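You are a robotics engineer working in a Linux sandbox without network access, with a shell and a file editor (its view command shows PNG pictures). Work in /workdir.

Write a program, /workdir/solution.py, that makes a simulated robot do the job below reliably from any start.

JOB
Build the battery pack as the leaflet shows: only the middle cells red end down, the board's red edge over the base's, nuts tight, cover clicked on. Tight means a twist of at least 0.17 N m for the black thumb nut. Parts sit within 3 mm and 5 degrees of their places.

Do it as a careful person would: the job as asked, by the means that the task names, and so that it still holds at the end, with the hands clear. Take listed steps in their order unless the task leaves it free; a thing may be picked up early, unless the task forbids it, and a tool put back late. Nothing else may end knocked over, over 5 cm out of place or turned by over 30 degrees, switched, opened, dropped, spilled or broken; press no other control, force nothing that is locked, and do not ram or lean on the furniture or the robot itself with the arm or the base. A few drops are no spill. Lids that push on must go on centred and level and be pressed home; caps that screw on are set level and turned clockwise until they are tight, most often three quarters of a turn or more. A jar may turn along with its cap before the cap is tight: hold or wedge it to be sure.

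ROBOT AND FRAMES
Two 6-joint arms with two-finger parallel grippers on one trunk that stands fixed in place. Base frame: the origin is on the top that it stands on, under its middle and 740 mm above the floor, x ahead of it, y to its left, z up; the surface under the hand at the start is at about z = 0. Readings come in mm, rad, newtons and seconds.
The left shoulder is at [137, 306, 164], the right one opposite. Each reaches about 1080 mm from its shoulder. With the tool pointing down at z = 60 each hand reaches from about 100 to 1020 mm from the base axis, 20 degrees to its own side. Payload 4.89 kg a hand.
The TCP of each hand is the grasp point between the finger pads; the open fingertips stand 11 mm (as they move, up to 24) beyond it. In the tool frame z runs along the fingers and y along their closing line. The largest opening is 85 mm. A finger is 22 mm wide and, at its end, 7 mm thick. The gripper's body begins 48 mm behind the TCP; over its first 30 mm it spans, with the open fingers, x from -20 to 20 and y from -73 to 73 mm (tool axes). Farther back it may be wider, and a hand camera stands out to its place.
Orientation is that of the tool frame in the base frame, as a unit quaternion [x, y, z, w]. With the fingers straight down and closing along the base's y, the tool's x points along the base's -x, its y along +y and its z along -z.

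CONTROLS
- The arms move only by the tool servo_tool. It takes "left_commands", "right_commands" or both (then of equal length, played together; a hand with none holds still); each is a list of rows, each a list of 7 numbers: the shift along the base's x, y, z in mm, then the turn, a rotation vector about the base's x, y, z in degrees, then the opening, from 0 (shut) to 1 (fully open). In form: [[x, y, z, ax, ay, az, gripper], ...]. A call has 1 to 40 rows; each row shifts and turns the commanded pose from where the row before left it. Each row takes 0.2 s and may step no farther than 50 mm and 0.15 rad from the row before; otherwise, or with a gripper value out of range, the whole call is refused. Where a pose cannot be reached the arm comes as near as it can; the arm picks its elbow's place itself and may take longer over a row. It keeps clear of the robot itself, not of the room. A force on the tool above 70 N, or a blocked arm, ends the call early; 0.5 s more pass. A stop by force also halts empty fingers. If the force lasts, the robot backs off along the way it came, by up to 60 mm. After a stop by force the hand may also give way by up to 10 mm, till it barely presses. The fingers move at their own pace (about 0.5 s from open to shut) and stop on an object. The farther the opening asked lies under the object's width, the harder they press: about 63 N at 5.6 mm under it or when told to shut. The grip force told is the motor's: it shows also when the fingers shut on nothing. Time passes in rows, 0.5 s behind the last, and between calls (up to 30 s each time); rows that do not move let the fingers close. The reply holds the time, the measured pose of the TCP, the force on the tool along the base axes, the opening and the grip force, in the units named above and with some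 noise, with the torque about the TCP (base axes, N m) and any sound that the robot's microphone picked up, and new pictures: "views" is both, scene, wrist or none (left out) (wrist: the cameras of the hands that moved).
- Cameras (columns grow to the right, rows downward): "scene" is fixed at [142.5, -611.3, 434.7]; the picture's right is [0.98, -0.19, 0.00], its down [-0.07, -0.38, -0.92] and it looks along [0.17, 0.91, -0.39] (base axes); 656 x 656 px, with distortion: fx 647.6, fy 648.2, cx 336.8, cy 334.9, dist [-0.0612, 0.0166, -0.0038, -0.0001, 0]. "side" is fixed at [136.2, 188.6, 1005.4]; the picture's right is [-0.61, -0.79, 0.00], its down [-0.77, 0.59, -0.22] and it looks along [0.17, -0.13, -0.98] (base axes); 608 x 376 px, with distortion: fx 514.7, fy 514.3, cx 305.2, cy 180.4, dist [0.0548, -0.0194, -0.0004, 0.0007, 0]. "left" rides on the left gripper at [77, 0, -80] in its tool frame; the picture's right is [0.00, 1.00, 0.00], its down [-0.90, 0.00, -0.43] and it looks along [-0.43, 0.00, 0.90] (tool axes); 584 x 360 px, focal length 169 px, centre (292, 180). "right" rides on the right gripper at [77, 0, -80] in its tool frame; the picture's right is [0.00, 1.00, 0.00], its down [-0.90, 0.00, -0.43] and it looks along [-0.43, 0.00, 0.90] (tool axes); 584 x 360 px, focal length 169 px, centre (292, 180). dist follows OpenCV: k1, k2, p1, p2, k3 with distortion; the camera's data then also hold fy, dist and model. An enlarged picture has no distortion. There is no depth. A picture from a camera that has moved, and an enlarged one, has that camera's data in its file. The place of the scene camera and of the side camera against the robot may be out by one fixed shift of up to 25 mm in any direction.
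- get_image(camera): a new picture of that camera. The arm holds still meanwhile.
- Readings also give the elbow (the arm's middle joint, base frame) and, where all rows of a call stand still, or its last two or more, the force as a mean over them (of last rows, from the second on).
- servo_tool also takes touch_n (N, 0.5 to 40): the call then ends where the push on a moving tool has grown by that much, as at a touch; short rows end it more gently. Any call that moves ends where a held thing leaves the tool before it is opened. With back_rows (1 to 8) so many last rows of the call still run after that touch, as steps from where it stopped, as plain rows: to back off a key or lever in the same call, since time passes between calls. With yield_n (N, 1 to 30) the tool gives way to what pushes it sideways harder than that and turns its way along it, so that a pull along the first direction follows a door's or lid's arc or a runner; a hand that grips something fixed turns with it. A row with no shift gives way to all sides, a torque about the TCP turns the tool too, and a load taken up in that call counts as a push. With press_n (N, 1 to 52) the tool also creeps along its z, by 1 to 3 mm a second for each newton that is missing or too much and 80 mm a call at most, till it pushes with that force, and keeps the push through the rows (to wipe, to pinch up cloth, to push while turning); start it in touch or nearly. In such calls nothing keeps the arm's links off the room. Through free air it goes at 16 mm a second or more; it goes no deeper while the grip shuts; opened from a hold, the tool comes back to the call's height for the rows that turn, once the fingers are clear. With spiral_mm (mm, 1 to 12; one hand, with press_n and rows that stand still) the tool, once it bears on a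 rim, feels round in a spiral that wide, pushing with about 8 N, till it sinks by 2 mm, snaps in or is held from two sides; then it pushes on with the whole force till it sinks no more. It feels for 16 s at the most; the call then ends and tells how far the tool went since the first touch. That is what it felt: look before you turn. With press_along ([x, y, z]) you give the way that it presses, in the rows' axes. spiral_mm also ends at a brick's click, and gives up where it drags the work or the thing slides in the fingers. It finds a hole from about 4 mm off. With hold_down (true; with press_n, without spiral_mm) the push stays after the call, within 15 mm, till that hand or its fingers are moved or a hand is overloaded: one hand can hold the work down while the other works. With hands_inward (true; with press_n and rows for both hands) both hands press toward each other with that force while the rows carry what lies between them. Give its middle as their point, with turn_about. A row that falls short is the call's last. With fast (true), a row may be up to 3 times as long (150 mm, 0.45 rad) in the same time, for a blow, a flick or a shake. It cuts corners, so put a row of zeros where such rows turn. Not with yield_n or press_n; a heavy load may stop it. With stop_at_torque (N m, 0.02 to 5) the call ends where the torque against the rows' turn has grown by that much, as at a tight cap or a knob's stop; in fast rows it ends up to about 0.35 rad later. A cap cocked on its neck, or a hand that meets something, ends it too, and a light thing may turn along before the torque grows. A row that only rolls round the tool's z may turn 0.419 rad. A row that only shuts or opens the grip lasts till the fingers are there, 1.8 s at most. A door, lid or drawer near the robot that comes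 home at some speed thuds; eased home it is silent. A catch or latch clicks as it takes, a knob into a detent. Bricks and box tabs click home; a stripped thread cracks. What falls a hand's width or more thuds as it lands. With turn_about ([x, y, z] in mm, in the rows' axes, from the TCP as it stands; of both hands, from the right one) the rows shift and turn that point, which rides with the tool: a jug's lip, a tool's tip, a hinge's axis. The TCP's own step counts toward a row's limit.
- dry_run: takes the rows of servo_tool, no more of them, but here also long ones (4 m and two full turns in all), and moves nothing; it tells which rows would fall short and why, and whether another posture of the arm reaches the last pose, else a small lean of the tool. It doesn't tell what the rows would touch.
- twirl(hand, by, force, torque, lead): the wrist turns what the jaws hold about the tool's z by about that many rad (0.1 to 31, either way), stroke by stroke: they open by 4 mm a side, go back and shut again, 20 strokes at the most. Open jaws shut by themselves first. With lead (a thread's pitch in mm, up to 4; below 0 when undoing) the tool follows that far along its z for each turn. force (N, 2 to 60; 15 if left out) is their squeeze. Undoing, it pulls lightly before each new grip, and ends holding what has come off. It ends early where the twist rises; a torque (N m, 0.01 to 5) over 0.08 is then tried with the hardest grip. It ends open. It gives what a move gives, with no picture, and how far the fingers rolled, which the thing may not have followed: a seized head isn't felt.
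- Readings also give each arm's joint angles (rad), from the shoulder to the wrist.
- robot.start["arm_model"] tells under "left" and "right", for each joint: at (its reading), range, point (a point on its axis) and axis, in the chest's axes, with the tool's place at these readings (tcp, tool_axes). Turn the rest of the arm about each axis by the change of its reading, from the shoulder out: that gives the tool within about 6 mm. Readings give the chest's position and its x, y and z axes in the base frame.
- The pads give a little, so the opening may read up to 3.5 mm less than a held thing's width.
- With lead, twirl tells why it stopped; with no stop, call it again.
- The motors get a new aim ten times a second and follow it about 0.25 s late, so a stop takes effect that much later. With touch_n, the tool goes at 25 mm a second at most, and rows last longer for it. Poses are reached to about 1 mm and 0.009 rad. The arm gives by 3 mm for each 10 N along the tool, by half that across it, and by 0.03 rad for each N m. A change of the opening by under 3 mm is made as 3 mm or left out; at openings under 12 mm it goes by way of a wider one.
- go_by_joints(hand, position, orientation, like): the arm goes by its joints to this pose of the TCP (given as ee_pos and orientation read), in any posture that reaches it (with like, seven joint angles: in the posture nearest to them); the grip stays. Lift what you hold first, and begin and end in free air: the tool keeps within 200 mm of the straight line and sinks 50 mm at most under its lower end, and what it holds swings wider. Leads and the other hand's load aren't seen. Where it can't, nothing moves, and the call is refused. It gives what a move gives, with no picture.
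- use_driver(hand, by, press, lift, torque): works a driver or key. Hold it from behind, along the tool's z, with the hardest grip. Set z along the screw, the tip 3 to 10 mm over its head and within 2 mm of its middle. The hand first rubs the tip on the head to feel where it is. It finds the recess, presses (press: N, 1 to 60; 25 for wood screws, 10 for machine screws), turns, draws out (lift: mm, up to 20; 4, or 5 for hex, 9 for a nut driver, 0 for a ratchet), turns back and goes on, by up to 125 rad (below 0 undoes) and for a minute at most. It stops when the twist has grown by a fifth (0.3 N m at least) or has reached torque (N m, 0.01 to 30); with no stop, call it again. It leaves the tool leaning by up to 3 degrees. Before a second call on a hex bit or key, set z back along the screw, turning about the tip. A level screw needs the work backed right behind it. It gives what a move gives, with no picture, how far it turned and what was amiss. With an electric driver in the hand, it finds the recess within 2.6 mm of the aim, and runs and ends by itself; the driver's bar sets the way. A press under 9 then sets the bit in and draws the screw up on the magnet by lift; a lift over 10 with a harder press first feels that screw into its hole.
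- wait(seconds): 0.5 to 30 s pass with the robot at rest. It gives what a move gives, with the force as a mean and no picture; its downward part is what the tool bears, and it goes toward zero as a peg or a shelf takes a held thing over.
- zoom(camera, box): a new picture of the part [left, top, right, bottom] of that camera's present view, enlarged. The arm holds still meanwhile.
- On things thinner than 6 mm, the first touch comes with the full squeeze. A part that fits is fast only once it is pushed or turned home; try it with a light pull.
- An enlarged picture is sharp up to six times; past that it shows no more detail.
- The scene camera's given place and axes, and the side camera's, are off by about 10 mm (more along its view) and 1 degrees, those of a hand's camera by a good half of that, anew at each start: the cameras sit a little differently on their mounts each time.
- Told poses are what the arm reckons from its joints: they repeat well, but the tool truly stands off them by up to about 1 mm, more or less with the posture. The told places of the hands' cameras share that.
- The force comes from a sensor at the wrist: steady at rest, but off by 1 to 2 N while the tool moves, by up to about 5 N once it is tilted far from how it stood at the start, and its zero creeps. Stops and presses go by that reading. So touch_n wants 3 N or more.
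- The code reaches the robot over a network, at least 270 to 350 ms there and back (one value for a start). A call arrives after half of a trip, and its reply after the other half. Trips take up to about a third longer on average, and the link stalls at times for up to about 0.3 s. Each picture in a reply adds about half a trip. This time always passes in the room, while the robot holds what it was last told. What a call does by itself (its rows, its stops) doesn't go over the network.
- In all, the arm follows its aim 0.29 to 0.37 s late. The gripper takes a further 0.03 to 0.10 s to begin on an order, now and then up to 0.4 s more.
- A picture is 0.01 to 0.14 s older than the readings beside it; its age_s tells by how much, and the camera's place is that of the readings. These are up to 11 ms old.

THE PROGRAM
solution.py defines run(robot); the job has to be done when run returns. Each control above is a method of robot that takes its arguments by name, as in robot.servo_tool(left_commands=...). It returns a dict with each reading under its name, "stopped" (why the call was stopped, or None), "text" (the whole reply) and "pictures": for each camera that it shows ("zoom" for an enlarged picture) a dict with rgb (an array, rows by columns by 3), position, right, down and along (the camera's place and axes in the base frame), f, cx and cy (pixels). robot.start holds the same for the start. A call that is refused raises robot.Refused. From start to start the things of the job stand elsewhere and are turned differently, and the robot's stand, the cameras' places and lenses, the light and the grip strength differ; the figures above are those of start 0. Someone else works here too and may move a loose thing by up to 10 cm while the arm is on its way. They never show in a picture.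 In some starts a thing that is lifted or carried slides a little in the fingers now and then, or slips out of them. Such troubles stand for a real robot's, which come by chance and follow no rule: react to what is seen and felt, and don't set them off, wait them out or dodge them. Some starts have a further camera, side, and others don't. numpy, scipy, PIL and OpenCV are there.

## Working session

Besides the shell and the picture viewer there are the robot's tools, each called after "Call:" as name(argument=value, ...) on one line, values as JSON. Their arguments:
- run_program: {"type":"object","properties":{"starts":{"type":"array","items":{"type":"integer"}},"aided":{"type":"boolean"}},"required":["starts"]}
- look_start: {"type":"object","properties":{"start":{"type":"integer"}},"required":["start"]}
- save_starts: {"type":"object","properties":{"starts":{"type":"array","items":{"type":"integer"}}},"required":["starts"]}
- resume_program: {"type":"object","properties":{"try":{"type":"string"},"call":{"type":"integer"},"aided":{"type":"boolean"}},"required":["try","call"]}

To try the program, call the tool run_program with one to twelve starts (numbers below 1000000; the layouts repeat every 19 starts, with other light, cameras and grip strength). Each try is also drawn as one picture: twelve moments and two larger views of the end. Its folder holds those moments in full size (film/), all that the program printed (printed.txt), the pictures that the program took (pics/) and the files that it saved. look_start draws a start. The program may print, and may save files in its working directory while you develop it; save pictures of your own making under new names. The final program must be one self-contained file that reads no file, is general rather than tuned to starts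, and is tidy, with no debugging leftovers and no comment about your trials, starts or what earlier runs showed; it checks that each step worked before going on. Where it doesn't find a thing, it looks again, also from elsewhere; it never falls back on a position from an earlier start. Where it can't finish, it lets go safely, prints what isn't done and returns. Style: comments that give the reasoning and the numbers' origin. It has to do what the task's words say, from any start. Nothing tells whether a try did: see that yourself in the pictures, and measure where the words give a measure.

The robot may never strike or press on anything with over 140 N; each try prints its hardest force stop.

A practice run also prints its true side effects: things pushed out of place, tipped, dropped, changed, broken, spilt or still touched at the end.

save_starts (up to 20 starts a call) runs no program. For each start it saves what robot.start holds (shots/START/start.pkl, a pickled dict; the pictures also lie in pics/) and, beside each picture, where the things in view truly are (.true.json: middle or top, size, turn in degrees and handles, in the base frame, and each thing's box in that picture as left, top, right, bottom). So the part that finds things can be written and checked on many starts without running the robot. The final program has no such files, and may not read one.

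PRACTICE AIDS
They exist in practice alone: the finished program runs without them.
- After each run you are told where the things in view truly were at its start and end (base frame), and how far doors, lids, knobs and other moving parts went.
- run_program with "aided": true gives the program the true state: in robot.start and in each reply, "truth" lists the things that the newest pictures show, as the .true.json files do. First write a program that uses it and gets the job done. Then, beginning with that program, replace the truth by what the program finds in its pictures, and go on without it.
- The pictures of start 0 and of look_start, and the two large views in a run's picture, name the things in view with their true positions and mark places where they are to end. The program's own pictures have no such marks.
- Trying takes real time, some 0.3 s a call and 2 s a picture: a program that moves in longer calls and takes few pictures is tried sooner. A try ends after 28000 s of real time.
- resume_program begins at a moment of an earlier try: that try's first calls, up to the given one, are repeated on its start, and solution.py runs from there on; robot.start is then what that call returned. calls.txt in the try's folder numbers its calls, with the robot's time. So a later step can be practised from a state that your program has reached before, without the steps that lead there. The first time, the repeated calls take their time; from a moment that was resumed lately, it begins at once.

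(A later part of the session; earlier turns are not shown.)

```bash
cd /workdir; R=$(ls -d runs/* | tail -1); cut -c1-300 $R/notes.txt
```

```text
563 969s w5 chosen nut right 20 45 11.50 [0. 0. 0.] 35 6.50
564 969s w5 sight nut 0.91 0.99 at [477.8 221.    0. ] d [-0.24 -0.5   0.02] r [ 0.06  0.01 -0.  ]
567 974s w8 sight nut 1.00 0.99 at [477.9 220.8   0. ] d [ 0.19 -0.16  0.  ] r [ 0.07 -0.02  0.44]
570 981s w11 gripped nut 24.40 0.00 at [-5.   0.8 31.5] d [-0.21  0.79  0.04] r [ 30.94  -0.18 -84.8 ]
575 989s w18 in hand nut 0.29 0.86 at [293.7 319.3  54.6] d [-0.17 -0.37 -0.1 ] r [ 0.01  0.58 -0.14]
586 1009s w31 sight nut 0.94 1.00 at [306.4 320.1   0. ] d [ 6.14  0.11 -0.26] r [ 0.57 -0.03 62.47]
589 1014s w34 chosen nut right 0 45 11.50 [0. 0. 0.] 35 5.90
590 1014s w34 sight nut 0.91 0.98 at [306.6 320.3   0. ] d [ 0.23  0.25 -0.01] r [-0.01 -0.04  0.7 ]
593 1018s w37 sight nut 0.93 1.00 at [306.5 320.1   0.1] d [-0.09 -0.25  0.04] r [0.03 0.08 0.72]
596 1024s w40 gripped nut 24.00 0.00 at [-0.6 -0.1 33.2] d [-0.64 -0.12  0.5 ] r [ -0.26   0.21 -61.02]
601 1032s w47 sight pack 0.92 0.68 at [251.9 118.9   0.5] d [ 0.28 -0.32 -0.17] r [-0.22 -0.21  0.09]
604 1036s w49 in hand nut 0.92 0.97 at [255.5  71.2 112.6] d [-0.06 -0.08 -0.07] r [0.11 0.1  0.  ]
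610 1047s w56 settled nut 0.00 0.00 at [255.2  73.5 126.2] d [0.03 0.26 0.41] r [-0.01  0.08  0.13]
611 1050s w62 down 4.91 [ 0.7 -0.5 -0.6]
620 1070s w103 stroke True 0.94 [ 0.7   0.5  -0.96] 23.20 [-0.1  0.9  8.5] [0.03 0.1  0.02]
627 1087s w133 stroke True 1.88 [ 0.    0.1  -0.56] 24.80 [ 0.3 -3.1  9.6] [-0.04  0.24  0.02]
634 1106s w170 stroke True 2.82 [ 0.   -0.3  -0.46] 23.20 [-1.5 -1.7  9.4] [-0.09 -0.04  0.02]
641 1125s w208 stroke True 3.76 [ 0.2   0.1  -0.36] 24.80 [-0.3 -2.5  7.3] [-0.01  0.35  0.02]
648 1143s w245 stroke True 4.70 [0.2  0.1  0.04] 23.20 [ 0.4 -2.7  6.7] [0.06 0.33 0.03]
655 1161s w281 stroke True 5.64 [ 0.   -0.2  -0.26] 24.80 [ 0.  -2.5  8.8] [-0.09  0.12  0.04]
662 1177s w308 stroke False 6.03 [-0.8  -1.2   0.14] 23.20 [ 1.2  0.1 -0.9] [ 0.01  0.07 -0.1 ]
663 1179s w315 bit 0.12 [-0.9  -1.2   0.14] 23.20 [-1.  -2.7 12.3]
664 1181s w322 bit 0.15 [-1.   -1.    0.14] 23.20 [-1.4 -2.8 11.2]
665 1183s w329 bit 0.20 [-1.1  -1.    0.04] 23.20 [-1.8 -3.1 12.2]
666 1185s w337 bit 0.23 [-1.1  -0.8   0.04] 23.20 [-1.1 -3.8 12.3]
667 1187s w344 bit 0.27 [-1.1  -0.8   0.04] 23.20 [-1.5 -3.3 12. ]
671 1193s w355 sight pack 0.77 0.80 at [251.1 120.1   0.2] d [-0.74  1.19 -0.35] r [ 0.43  0.31 -0.11]
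671 1193s w355 on pack nut 0.94 0.81 at [254.7  73.1  80.7] d [-0.14  0.17  0.13] r [ 0.01 -0.45  0.54]
671 CHECKPOINT s13
```

```bash
cd /workdir && wc -l src/*.py && cat exp/devrun.py && cat cfg.json
```

```text
   94 src/a_core.py
  183 src/b_arm.py
   86 src/c_pic.py
  194 src/d_shape.py
   48 src/d_zhand.py
  208 src/e_fit.py
  174 src/f_parts.py
  226 src/g_find.py
  209 src/h_plan.py
  246 src/i_work.py
  319 src/j_job.py
    5 src/k_run.py
 1992 total
# ---- development wrapper
import pickle, io, os, json, time, traceback
CFG = json.load(open('/workdir/cfg.json'))
LOG = open('log.txt', 'w'); NOTE = open('notes.txt', 'w')
np.set_printoptions(precision=2, suppress=True, linewidth=200)
class Spy:
    def __init__(s, robot): s.r = robot; s.n = 0; s.start = robot.start; s.Refused = robot.Refused; s.t = 0; s.pic = 0
    def __getattr__(s, name):
        f = getattr(s.r, name)
        def call(**k):
            s.n += 1
            a = {x: (f'{len(v)} rows sum {np.array(v)[:, :6].sum(0)} g{v[-1][6]*85:.1f}' if x.endswith('commands') else v) for x, v in k.items() if x != 'views'}
            try: r = f(**k)
            except s.Refused as e: print(s.n, name, a, 'REFUSED', e, file=LOG, flush=True); raise
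            s.t = r.get('time_s', s.t)
            side = k.get('hand') or ('left' if 'left_commands' in k else 'right')
            keep = [l for l in r['text'].split('\n') if not l.startswith(('left_', 'right_', 'chest', 'time_s')) and 'joints allow' not in l or l.startswith(tuple(side + x for x in ('_ee_pos', '_wrist_f', '_moment', '_grip_w')))]
            print(s.n, f'{s.t:.0f}s w{time.time() - T00:.0f}', name, a, '=>', ' | '.join(keep) if name != 'zoom' else '', file=LOG, flush=True)
            return r
        return call
SPY = None; T00 = time.time()
def note(*a):
    if len(a) >= 6 and isinstance(a[4], np.ndarray) and a[4].shape == (4, 4):
        A, B = a[4], a[5]; R = a[8][:3, :3] if len(a) > 8 else np.eye(3)
        s = f'{a[0]} {a[1]} {a[2]:.2f} {a[3]:.2f} at {B[:3,3].round(1)} d {(B[:3,3]-A[:3,3])@R} r {np.degrees(rotvec_of(B@inv(A)))@R}'
        if len(a) > 6:
            p = a[6]; im = p.rgb[..., ::-1].copy(); m = EdgeMatch(p, a[7].shape, B, 0.5)
            for u, f, o in zip(p.project(apply(B, m.local)), m.found, m.offsets):
                cv2.circle(im, tuple(int(v) for v in u * 8), 8, (0, 255, 0) if f and abs(o) < 1.2 else (255, 0, 255), -1, cv2.LINE_AA, 3)
            name = f'n{SPY.n:04d}_{a[0].replace(" ","")}_{a[1]}'
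            cv2.imwrite(name + '.jpg', im)
            if CFG.get('keep'): pickle.dump(dict(rgb=p.rgb, f=p.f, centre=p.centre, told=p.told, tool=p.tool, err=p.arm.camera_error, width=p.arm.width, before=A, after=B), open(name + '.pkl', 'wb'))
    else:
        s = ' '.join(f'{x:.2f}' if isinstance(x, float) else (' | '.join(l for l in x.split('\n') if not l.startswith(('left_', 'right_', 'chest', 'time_s')) and 'joints allow' not in l) if isinstance(x, str) else str(x)) for x in a)
    print(SPY.n, f'{SPY.t:.0f}s w{time.time() - T00:.0f}', s, file=NOTE, flush=True)
def singles():
    d = {'kind' + k.name: k for k in NEEDED}; d.update({f'step{i}': s for i, s in enumerate(STEPS)})
    d.update({k: v for k, v in globals().items() if isinstance(v, type) and v.__module__ == Arm.__module__})
    d['robot'] = SPY
    return d
def save(b, name):
    ids = {id(v): k for k, v in singles().items()}
    class P(pickle.Pickler):
        def persistent_id(s, o): return ids.get(id(o))
    P(open(name + '.ckpt', 'wb')).dump((SPY.n, b)); print(SPY.n, 'CHECKPOINT', name, file=NOTE, flush=True)
def restore(path):
    d = singles()
    class U(pickle.Unpickler):
        def persistent_load(s, k): return d[k]
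    SPY.n, b = U(open(path, 'rb')).load(); return b
def run(robot):
    global SPY
    SPY = Spy(robot); t0 = time.time()
    try:
        if CFG.get('resume'):
            b = restore(CFG['resume']); b.__dict__.setdefault('lost', []); b.pack.kind = pack_kind(b.done); exec(CFG.get('fix', ''), dict(globals(), b=b)); r = SPY.wait(seconds=0.5)
            assert all(norm(a.pose[:3, 3] - r[a.side + '_ee_pos']) < 2 for a in b.arms), 'checkpoint does not match'
        else: b = Builder(SPY); b.take_stock(); save(b, 's00')
        if CFG.get('exec'): exec(open(CFG['exec']).read(), dict(globals(), b=b)); return
        for step in STEPS[len(b.done):CFG.get('until', 99)]:
            b.add(step); save(b, f's{len(b.done):02d}')
    except Exception: print(traceback.format_exc()[-700:])
    finally: print('calls', SPY.n, 'sim', round(SPY.t), 'wall', round(time.time() - t0))
{"keep":1,"until":13,"resume":"/workdir/runs/027_start0/s12.ckpt","fix":"[p for p in b.bench.parts if p.kind is NUT][0].pose=shift(478,221.5,0)"}
```

```bash
cd /workdir && cat src/a_core.py src/b_arm.py
```

```text
"""Builds the battery pack of the leaflet with two arms and their hand cameras.

All lengths are in mm, angles in rad unless they go through radians(), forces in N.
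A pose is a 4 x 4 matrix. Sizes of parts and of the gripper were measured in enlarged
pictures from several sides.
"""
import itertools
from functools import cached_property, lru_cache
from math import atan2, ceil, cos, pi, radians, sin

import cv2
import numpy as np
from numpy.linalg import inv, norm
from scipy import ndimage
from scipy.sparse.csgraph import connected_components
from scipy.spatial import KDTree
from scipy.spatial.transform import Rotation

X, Y, Z = np.eye(3)


class Trouble(Exception):
    """A step did not go as planned; the caller looks again and retries."""


# ---------------------------------------------------------------------------------------
# Poses
# ---------------------------------------------------------------------------------------

def shift(x=0.0, y=0.0, z=0.0):
    T = np.eye(4)
    T[:3, 3] = x, y, z
    return T


def turn(rotvec):
    T = np.eye(4)
    T[:3, :3] = cv2.Rodrigues(np.array(rotvec, float))[0]
    return T


def frame(x_axis, y_axis, z_axis, origin):
    T = np.eye(4)
    T[:3] = np.column_stack([x_axis, y_axis, z_axis, origin])
    return T


def small_move(v):
    """The pose change for six numbers: a shift, then a rotation vector."""
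    return shift(*v[:3]) @ turn(v[3:])


def rotvec_of(T):
    return Rotation.from_matrix(T[:3, :3]).as_rotvec()


def apply(T, points):
    """Many points moved by one pose, or one point by many."""
    return np.asarray(points) @ np.swapaxes(T[..., :3, :3], -1, -2) + T[..., :3, 3]


def placed(T, point):
    """T's orientation at another point."""
    return shift(*(np.asarray(point) - T[:3, 3])) @ T


def raised(T, height):
    return shift(z=height) @ T


def unit(v):
    return v / np.maximum(norm(v, axis=-1, keepdims=True), 1e-9)


def swing(a, b):
    """The shortest rotation that takes direction a to direction b."""
    axis = np.cross(a, b)
    return turn(unit(axis) * atan2(norm(axis), np.dot(a, b)))


def yaw_of(T):
    return atan2(T[1, 0], T[0, 0])


def apart(A, B):
    """Distance and angle between two poses."""
    return norm(A[:3, 3] - B[:3, 3]), norm(rotvec_of(inv(A) @ B))


def pointing_down(point, yaw=0.0):
    """Tool pose with the fingers down; at yaw 0 the camera is on the robot's side."""
    return shift(*point) @ turn(Z * yaw) @ turn(Y * pi)


# ---------------------------------------------------------------------------------------
# Arms
# ---------------------------------------------------------------------------------------

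JOINTS = [0, 1, 3, 4, 5, 6]      # the third of the seven readings is no real joint
FULL_OPENING = 85.0
ROW_MM, ROW_RAD = 42.0, 0.13     # a little under the 50 mm and 0.15 rad that a row may step


def between(A, B, share, roll):
    """A pose on the straight way from A to B that rolls by `roll` about the tool's z."""
    lean = rotvec_of(swing(A[:3, 2], B[:3, 2]))
    point = A[:3, 3] + share * (B[:3, 3] - A[:3, 3])
    return placed(turn(lean * share) @ A @ turn(Z * roll * share), point)


def roll_between(A, B):
    return yaw_of(inv(swing(A[:3, 2], B[:3, 2]) @ A) @ B)


class Arm:
    """One arm: its kinematics, its last readings and its plain moves."""

    def __init__(self, robot, side):
        self.robot, self.side = robot, side
        self.sign = 1 if side == "left" else -1
        start = robot.start
        model = start["arm_model"][side]
        chest = frame(*start["chest axes"], start["chest position"])
        self.q_model = np.array(model["at"])[JOINTS]
        self.limits = np.array(model["range"])[JOINTS]
        self.points = apply(chest, np.array(model["point"])[JOINTS])
        self.axes = unit(np.array(model["axis"])[JOINTS] @ chest[:3, :3].T)
        self.tool_model = chest @ frame(*model["tool_axes"], model["tcp"])
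        self.read(start)
        self.opening = FULL_OPENING          # the commanded opening
        self.told_mount = inv(self.pose) @ told_pose(start["pictures"][side])
        self.focal = start["pictures"][side]["f"]
        self.camera_error = np.eye(4)        # true camera pose in the told camera's frame

    def read(self, reply):
        side = self.side
        rotation = Rotation.from_quat(reply[side + "_orientation"]).as_matrix()
        self.pose = frame(*rotation.T, reply[side + "_ee_pos"])
        self.q = np.array(reply[side + "_joint angles"])[JOINTS]
        self.width = reply[side + "_grip_width"]
        self.force = np.array(reply[side + "_wrist_force"])
        self.moment = np.array(reply[side + "_moment"])
        self.stopped, self.text = reply["stopped"], reply["text"]

    @property
    def roll(self):
        """The wrist's angle, counted about the tool's z on either arm."""
        return self.q[5] * np.sign(self.axes[5] @ self.tool_model[:3, 2])

    def forward(self, q):
        """Tool pose, joint points and joint axes at the joint angles q."""
        T, points, axes = np.eye(4), [], []
        for point, axis, angle in zip(self.points, self.axes, q - self.q_model):
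            points.append(apply(T, point))
            axes.append(T[:3, :3] @ axis)
            step = turn(axis * angle)
            step[:3, 3] = point - step[:3, :3] @ point
            T = T @ step
        return T @ self.tool_model, np.array(points), np.array(axes)

    def inverse(self, T, q):
        """Joint angles for T in the posture of the nearby angles q, or None."""
        for _ in range(12):
            now, points, axes = self.forward(q)
            miss = T[:3, 3] - now[:3, 3]
            twist = cv2.Rodrigues(T[:3, :3] @ now[:3, :3].T)[0].ravel()
            if norm(miss) < 1 and norm(twist) < 0.005:
                margin = np.minimum(q - self.limits[:, 0], self.limits[:, 1] - q)
                # Near a straight elbow or wrist the joints would race.
                bent = q[2] > 0.3 and abs(sin(q[4])) > 0.25
                return q if margin.min() > 0.05 and bent else None
            jacobian = np.vstack([np.cross(axes, now[:3, 3] - points).T, axes.T])
            step = np.linalg.lstsq(jacobian, np.r_[miss, twist], rcond=None)[0]
            q = q + step * min(1.0, 0.5 / np.abs(step).max())
        return None

    def line(self, A, q, B):
        """Poses and joint angles along the straight way from A to B, or None.

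        The wrist cannot go round and round, so the roll may have to go the long way."""
        short = roll_between(A, B)
        lean = norm(rotvec_of(swing(A[:3, 2], B[:3, 2])))
        for roll in sorted((short, short - 2 * pi, short + 2 * pi), key=abs):
            count = max(1, ceil(apart(A, B)[0] / 80), ceil((abs(roll) + lean) / 0.5))
            way, angles = [], q
            for i in range(1, count + 1):
                T = between(A, B, i / count, roll)
                angles = self.inverse(T, angles)
                if angles is None:
                    break
                way.append((T, angles))
            else:
                return way
        return None

    def rows(self, poses, row_mm, row_rad):
        """Rows for servo_tool that lead from the measured pose through the poses."""
        rows, last = [], self.pose
        for T in poses:
            move, rotvec = T[:3, 3] - last[:3, 3], rotvec_of(T @ inv(last))
            count = max(1, ceil(norm(move) / row_mm), ceil(norm(rotvec) / row_rad))
            row = [*(move / count), *np.degrees(rotvec / count), self.opening / FULL_OPENING]
            rows += [[float(v) for v in row]] * count
            last = T
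        return rows

    def still(self, count):
        return [[0.0] * 6 + [self.opening / FULL_OPENING]] * count

    def send(self, rows, **options):
        """Plays the rows; tells whether nothing stopped them."""
        for first in range(0, len(rows), 40):
            commands = {self.side + "_commands": rows[first:first + 40]}
            self.read(self.robot.servo_tool(**commands, views="none", **options))
            if self.stopped:
                return False
        return True

    def follow(self, poses, row_mm=ROW_MM):
        """Goes through the poses in free air."""
        self.send(self.rows(poses, row_mm, ROW_RAD) + self.still(2))      # the arm lags by 1/3 s
        distance, angle = apart(self.pose, poses[-1])
        if self.stopped or distance > 8 or angle > 0.06:
            raise Trouble(f"the {self.side} arm did not get through: {self.stopped or 'it fell short'}")

    def feel(self, move, force, row_mm=4.0):
        """Shifts the tool till the push has grown by the force; tells whether it got all the way.

        It is one call, since each call measures the growth from its own start."""
        count = int(np.clip(ceil(norm(move) / row_mm), 1, 38))
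        rows = self.rows([shift(*move) @ self.pose], norm(move) / count + 1e-6, 1)
        return self.send(rows + self.still(2), touch_n=force)

    def settle(self, T, within=0.3):
        """Comes down to T. Each move to the side lands some 0.3 mm off at random, whereas a
        plain descent keeps its line, so the hand corrects only till it has had a good landing."""
        self.follow([raised(T, 10)], 15)
        for height in (8, 6, 4, 2, 6, 4, 2):
            if norm(T[:2, 3] - self.pose[:2, 3]) < within and apart(T, self.pose)[1] < 0.02 * within:
                break
            self.follow([raised(T, height)])
            within *= 1.1
        self.follow([raised(self.pose, T[2, 3] - self.pose[2, 3])])

    def rolls(self, angle, row_rad=0.41):
        """Rows that only roll about the tool's z, which may be 0.419 rad long."""
        count = max(1, ceil(abs(angle) / row_rad))
        return self.rows([self.pose @ turn(Z * angle / count)], 1, 1) * count

    def push(self, force, rows, **options):
        """Plays rows while it presses straight down; the push stays."""
        return self.send(rows, press_n=force, press_along=[0, 0, -1], **options)

    def relax(self):
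        """Takes a push off. The arm gives by 0.4 mm a newton, and would lunge when it lets go."""
        self.send(self.rows([raised(self.pose, max(0, 0.4 * self.force[2] - 0.3))], 4, 1) + self.still(2))

    def press(self, force, rows=5, **options):
        self.push(force, self.still(rows), **options)
        text = self.text
        self.relax()
        return text

    def grip(self, opening):
        self.opening = float(np.clip(opening, 0, FULL_OPENING))
        self.send(self.still(1))

    def clear_of_robot(self, poses):
        """Asks the robot whether this way keeps clear of its own body and other arm."""
        rows = self.rows(poses, 1e4, 1.5)
        try:
            reply = self.robot.dry_run(**{self.side + "_commands": rows})
        except self.robot.Refused:
            return False
        return "fall short" not in reply["text"]
```

```bash
cd /workdir && cat src/j_job.py src/k_run.py
```

```text
# ---------------------------------------------------------------------------------------
# The job
# ---------------------------------------------------------------------------------------

class Step:
    """A part of the leaflet: its pose in the pack, how far over that it first engages, and
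    the earlier step whose part has the holes for it."""

    def __init__(self, kind, place, entry, host=None):
        self.kind, self.place, self.entry, self.host = kind, place, entry, host


def on_studs(kind, x, z):
    return Step(kind, shift(x, 0, z), STUD_TOP - z)


SOCKET_TOP = 92
LOWER_HOLDER, TOP_BOARD = on_studs(HOLDER, 0, 14), on_studs(BOARD, 0, 79)
# The leaflet's order. The two middle cells, at x = 0, go in upside down.
STEPS = [LOWER_HOLDER,
         *(Step(CELL, shift(x, y, 14) if x else shift(x, y, 79) @ turn(Y * pi), 18, LOWER_HOLDER)
           for x, y in CELL_PLACES),
         *(on_studs(SPACER, x, 32) for x in STUDS),
         on_studs(HOLDER, 0, 61),
         TOP_BOARD,
         *(on_studs(NUT, x, 80.6) for x in STUDS),
         Step(MODULE, shift(-16, 0, SOCKET_TOP), PIN_LENGTH, TOP_BOARD),
         Step(FUSE, shift(16, 0, SOCKET_TOP), PIN_LENGTH, TOP_BOARD),
         Step(COVER, shift(z=6), 100)]
# The job asks for 0.17 N m. The reading is good to 0.02, and the pads slip at about 0.35.
TIGHT, TIGHT_ENOUGH = 0.24, 0.2


def pack_kind(steps):
    """What the pack looks like after some steps."""
    shape = Shape().add(BASE.shape, np.eye(4))
    for step in steps:
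        shape.add(step.kind.shape, step.place)
    spots, normals = shape.spots.transpose(1, 0, 2)
    shows = np.ones(len(spots), bool)
    for solid in shape.solids:
        shows &= ~solid.hides(spots + normals, spots + 1000 * (normals + 1.5 * Z))
    shape.spots, shape.colours = shape.spots[shows], shape.colours[shows]
    broad = [step.kind for step in steps if step.kind in (HOLDER, BOARD, COVER)]
    return Kind("pack", shape, [BASE, *broad][-1].paints, [UPRIGHT], [], 1)


class Builder(Worker):

    def __init__(self, robot):
        super().__init__(robot)
        self.pack, self.done = None, []

    def take_stock(self):
        for arm in self.arms:
            note("calibrated", arm.side, calibrate(arm))
        pictures = self.survey()
        for kind, count in NEEDED.items():
            self.bench.parts += find(pictures, kind, count, self.bench.parts)
        self.bench.set_relief(relief(pictures, self.bench.parts))
        self.pack = next(part for part in self.bench.parts if part.kind is BASE)

    def moves(self, part, targets, firm):
        """Ways to take a part to one of some poses: (merit, part, stance at it, stance there)."""
        ways = []
        for number, grasp in enumerate(GRASPS[part.kind]):
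            if firm and not grasp.firm:
                continue
            picks = self.bench.stances(part, part.pose, grasp, PICK_MARGINS)
            picks = [pick for pick in picks if pick.tool[2, 0] > -0.5]      # the camera has to look down on it
            for rank, target in enumerate(targets if picks else []):
                for put in self.bench.stances(part, target, grasp, RELEASE_MARGINS):
                    for pick in picks:
                        turning = apart(self.arm.pose, pick.tool)[1] + apart(pick.tool, put.tool)[1]
                        merit = min(pick.play, 6) + min(put.play, 3) - 0.3 * turning - 0.5 * (number // 2) - 0.1 * rank
                        ways.append((merit, part, pick, put))
        return ways

    def choose(self, ways, clear):
        """Brings a hand over the part of the best way that an arm can go, and tells which that is."""
        ways.sort(key=lambda way: -way[0])
        for arm in sorted(self.arms, key=lambda arm: arm is not self.arm):
            reached, tries = {}, 0
            for _, part, pick, put in ways:
                for stance in (pick, put):
                    if stance not in reached:
                        q = self.reaches(arm, stance)
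                        reached[stance] = q is not None and self.bench.arm_room(arm, q, [part]) > 3
                    if not reached[stance]:
                        break
                else:
                    self.use(arm)
                    arm.opening = pick.opening
                    there = self.bench.route(arm, arm.pose, arm.q, pick.above(HOVER))
                    down = there and arm.line(*there[-1], pick.tool)
                    reached[pick] = bool(down) and arm.clear_of_robot([T for T, _ in there + down])
                    load = apply(inv(pick.grasp.T), part.kind.skin[::3])
                    on = reached[pick] and self.bench.route(arm, *there[-1], put.above(clear), load, [part], pick.grasp.width)
                    seat = on and arm.line(*on[-1], put.tool)
                    if seat and arm.clear_of_robot([T for T, _ in there + on + seat]):
                        arm.follow([T for T, _ in there])
                        note("chosen", part.kind.name, arm.side, pick.grasp.lean, pick.opening, round(pick.play, 1), pick.aside, put.opening, round(put.play, 1))
                        return part, pick, put
                    note("rejected", arm.side, bool(there), bool(down), reached[pick], bool(on), bool(seat))
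                    reached[put] = not reached[pick]
                    tries += 1
                    if tries > 20:
                        break
        return None

    def relay(self, parts, step):
        """Sets a part down in the open, standing as nearly as it can the way that it goes in."""
        kind, up = step.kind, step.place[:3, 2]
        for rest in sorted(kind.rests, key=lambda rest: -round(rest[:3, 2] @ up, 1)):
            for part in parts:
                yaws = kind.yaws(rest, 8)
                targets = [shift(*spot) @ turn(Z * yaw) @ rest for spot in self.bench.free_spots(part) for yaw in yaws]
                targets = [T for T in targets if self.bench.room(apply(T, kind.skin), [part]) > 8 and self.leads_on(T, step)]
                choice = self.choose(self.moves(part, targets, False), HOVER)
                if choice:
                    part, pick, put = choice
                    if self.pick_up(part, pick):
                        self.set_down(put)
                    return
        raise Trouble(f"no way to take a {kind.name}")

    def leads_on(self, pose, step):
        """A flat part is next taken from behind, which the hand can only do from the robot's side."""
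        return abs(pose[2, 2]) > 0.5 or step.kind.shape.is_round or pose[0, 2] < 0.1

    def set_down(self, put):
        if not self.travel(put.above(HOVER)):
            raise Trouble("no way to a free spot")
        self.sight_in_hand()
        self.arm.settle(raised(put.pose @ inv(self.in_hand), 6))
        self.arm.feel(-12 * Z, 3, 0.7)
        part = self.held
        self.let_go(put.opening)
        self.sight(part)

    def fetch(self, step):
        for _ in range(5):
            loose = [part for part in self.bench.parts if part.kind is step.kind]
            seat = self.pack.pose @ step.place
            choice = self.choose([way for part in loose for way in self.moves(part, [seat], True)], step.entry + 20)
            if choice is None:
                self.relay(loose, step)
            elif self.pick_up(*choice[:2]):
                return choice[2]
        raise Trouble(f"no way to take a {step.kind.name} to the pack")

    def view_pack(self, step, put):
        """Carries the part over its seat, and on the way looks at the pack."""
        place = inv(self.pack.pose) @ put.pose
        clear = max(step.entry, self.pack.skin[:, 2].max() - apply(put.pose, step.kind.skin)[:, 2].min()) + 15
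        over = put.above(clear)
        if step.kind in (HOLDER, BOARD, COVER):      # these would hide the pack
            views = [over @ shift(x=-125 if step.kind is COVER else -95), over @ shift(y=120), over @ shift(y=-120)]
        else:                                        # a leaning hand has its camera low
            views = [raised(over, 110), over] if put.grasp.lean else [over]
        if not any(self.travel(view) and self.sight(self.pack) for view in views):
            raise self.lose(self.pack, "is not where it was")
        put.pose = self.pack.pose @ place
        if step.host:      # it has up to a millimetre of play on the studs
            host = self.pack.pose @ step.host.place
            seen, share = self.sight_on_pack(step.host, [0.7, 0.7, 0.4], [0.2, 0.2, 0.7])
            if share > 0.6:
                put.pose = seen @ inv(host) @ put.pose
        if not self.travel(put.above(clear)):
            raise Trouble("no way to the pack")
        self.sight_in_hand()

    def sight_on_pack(self, step, shifts, degrees):
        """Fits one of the pack's parts by itself to the last picture of the pack."""
        others = Part(pack_kind([other for other in self.done if other is not step]), self.pack.pose).solids
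        T, share = close_fit(self.picture, step.kind, self.pack.pose @ step.place, shifts, degrees, 1.5, others)
        note("on pack", step.kind.name, share, paint_seen(self.picture, step.kind.shape, T, others), self.pack.pose @ step.place, T, self.picture, step.kind)
        return T, share

    def insert(self, step, put):
        """Lowers the part by feel; gives how far it is short of its place."""
        arm = self.arm
        home = put.pose @ inv(self.in_hand)
        # A nut's thread takes it the last 5 mm. Plugs are pressed home afterwards.
        enough = {NUT: 6.5, MODULE: 4, FUSE: 4}.get(step.kind, 2)

        def short():
            self.check_hold()
            return arm.pose[2, 3] - home[2, 3]
        arm.settle(raised(home, step.entry + 3))
        note("settled", step.kind.name, 0, 0, raised(home, step.entry + 3), arm.pose)
        for _ in range(3):
            # Slowly while it enters and as it comes home, faster in between.
            legs = [(height, pace) for height, pace in ((step.entry - 4, 0.8), (3, 3)) if 3 <= height < short() - 1]
            for height, pace in legs if step.entry > 12 else []:
                if not arm.feel((height - short()) * Z, 4 + pace, pace):
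                    break
            else:
                arm.feel((-4 - short()) * Z, 5, 0.8)
            note("down", short(), arm.force)
            if short() > enough:
                before = short()
                note("spiral", arm.press(15, 3, spiral_mm=3), short(), arm.force)
                if short() > max(enough, before - 1):
                    break
            if short() <= enough:
                break
        return short()

    def roll_range(self):
        """The angles between which the wrist can roll where it stands."""
        arm, hand, ends = self.arm, hand_skin(33, 7), []
        for limit in arm.limits[5] + [0.1, -0.1]:
            angles = []
            for angle in np.linspace(0, limit - arm.roll, 30):
                if self.bench.room(apply(arm.pose @ turn(Z * angle), hand), [self.pack, self.held]) < 5:
                    break
                angles.append(angle)
            while angles and not arm.clear_of_robot([arm.pose @ turn(Z * angle) for angle in angles[::-5][::-1]]):
                angles = angles[:-2]
            ends.append(arm.roll + (angles[-1] if angles else 0))
        return ends

    def screw(self, put):
        """Runs a nut down in strokes as long as the wrist allows, and tightens it.

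        The fingers sweep over a socket, so their tips start each stroke 2 mm above it: the
        thread draws them down by 0.8 mm a turn. A push keeps the loose pack from turning along."""
        arm = self.arm
        level = np.r_[arm.pose[:2, 3], apply(self.pack.pose, SOCKET_TOP * Z)[2] + 1.7 + fingertip(24)]
        low, high = self.roll_range()
        if high - low < 0.8:
            raise Trouble("the wrist has no room to turn the nut")

        def take_anew():
            arm.relax()
            arm.grip(33)
            arm.follow([placed(swing(arm.pose[:3, 2], -Z) @ arm.pose, level + 0.5 * Z)])
            if not arm.send(arm.rolls(low - arm.roll) + arm.still(1), stop_at_torque=0.12):
                raise Trouble("the fingers met something by the nut")
            arm.follow([placed(swing(arm.pose[:3, 2], -Z) @ arm.pose, level)])
            idle = arm.moment[2]
            arm.grip(16)
            if arm.width < 21:
                raise Trouble("the nut is not between the fingers")
            return idle
        turned = 0
        while turned < 10 * 2 * pi:      # six turns bring it down
            idle = take_anew()
            free = arm.push(8, arm.rolls(high - arm.roll) + arm.still(1), stop_at_torque=0.11)
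            turned += arm.roll - low
            note("stroke", free, turned / 2 / pi, arm.pose[:3, 3] - level, arm.width, arm.force, arm.moment)
            # On its seat the twist grows by 0.2 N m a radian; it is read at rest after each bit.
            for bit in range(0 if free else 12):
                if arm.roll > high - 0.2 or arm.pose[2, 3] < level[2] - 1.2:
                    idle = take_anew()
                arm.push(12, arm.rolls(0.2, 0.1) + arm.still(3))
                twist = arm.moment[2] - idle
                note("bit", twist, arm.pose[:3, 3] - level, arm.width, arm.force)
                if twist > TIGHT or twist > TIGHT_ENOUGH and bit > 7:
                    arm.relax()
                    return
                if twist < 0.05 and bit > 1:      # it only caught on the way
                    break
        raise Trouble("the nut does not get tight")

    def press_home(self, step, force):
        """Presses a part home with the fingertips; gives how far it then stands over its place."""
        arm = self.arm
        top = apply(self.pack.pose @ step.place, step.kind.middle)
        top[2] = apply(self.pack.pose @ step.place, step.kind.skin)[:, 2].max()
        arm.opening = 7 if step.kind is SPACER else 0      # round the stud
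        tips = top + fingertip(arm.opening) * Z
        # The fingertips lie along a plug, and between the rows of cells on a holder.
        along = yaw_of(self.pack.pose) + (pi / 2 if step.kind in (MODULE, FUSE) else 0)
        poses = sorted((pointing_down(tips, along + flip) for flip in (0, pi)), key=lambda T: apart(T, arm.pose)[1])
        if not any(self.travel(raised(T, 35)) for T in poses):
            raise Trouble(f"no way to press the {step.kind.name} home")
        arm.settle(raised(placed(arm.pose, tips), min(step.entry, 20) + 2), 0.6)
        arm.feel((tips[2] - 3 - arm.pose[2, 3]) * Z, 5, 0.8)
        note("on top", arm.pose[2, 3] - tips[2])
        note("pressed", arm.press(force, 8), arm.pose[2, 3] - tips[2])
        short = arm.pose[2, 3] - tips[2]
        arm.follow([raised(arm.pose, HOVER)], 10)
        return short

    def attempt(self, step):
        put = self.fetch(step)
        part = self.held
        self.view_pack(step, put)
        short = self.insert(step, put)
        if step.kind is NUT:
            self.screw(put)
        if step.kind is COVER:
            note("cover", self.arm.press(48, 10), self.arm.pose[2, 3] - (put.pose @ inv(self.in_hand))[2, 3])
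        self.let_go(put.opening)
        self.bench.parts.remove(part)
        self.done.append(step)
        self.pack.kind = pack_kind(self.done)
        self.sight(self.pack)
        self.sight_on_pack(step, [0.5, 0.5, 4], [1, 1, 1.5])
        if step.kind in (MODULE, FUSE):
            self.press_home(step, 48)
            self.sight(self.pack)
            self.sight_on_pack(step, [0.5, 0.5, 4], [1, 1, 1.5])

    def add(self, step):
        for _ in range(4):
            try:
                self.search()
                return self.attempt(step)
            except Trouble as trouble:
                note("TROUBLE", trouble)
                self.back_off()
                if self.held is not None:
                    raise
        raise Trouble(f"the {step.kind.name} can't be put in")


def run(robot):
    builder = Builder(robot)
    builder.take_stock()
    for step in STEPS:
        builder.add(step)
```

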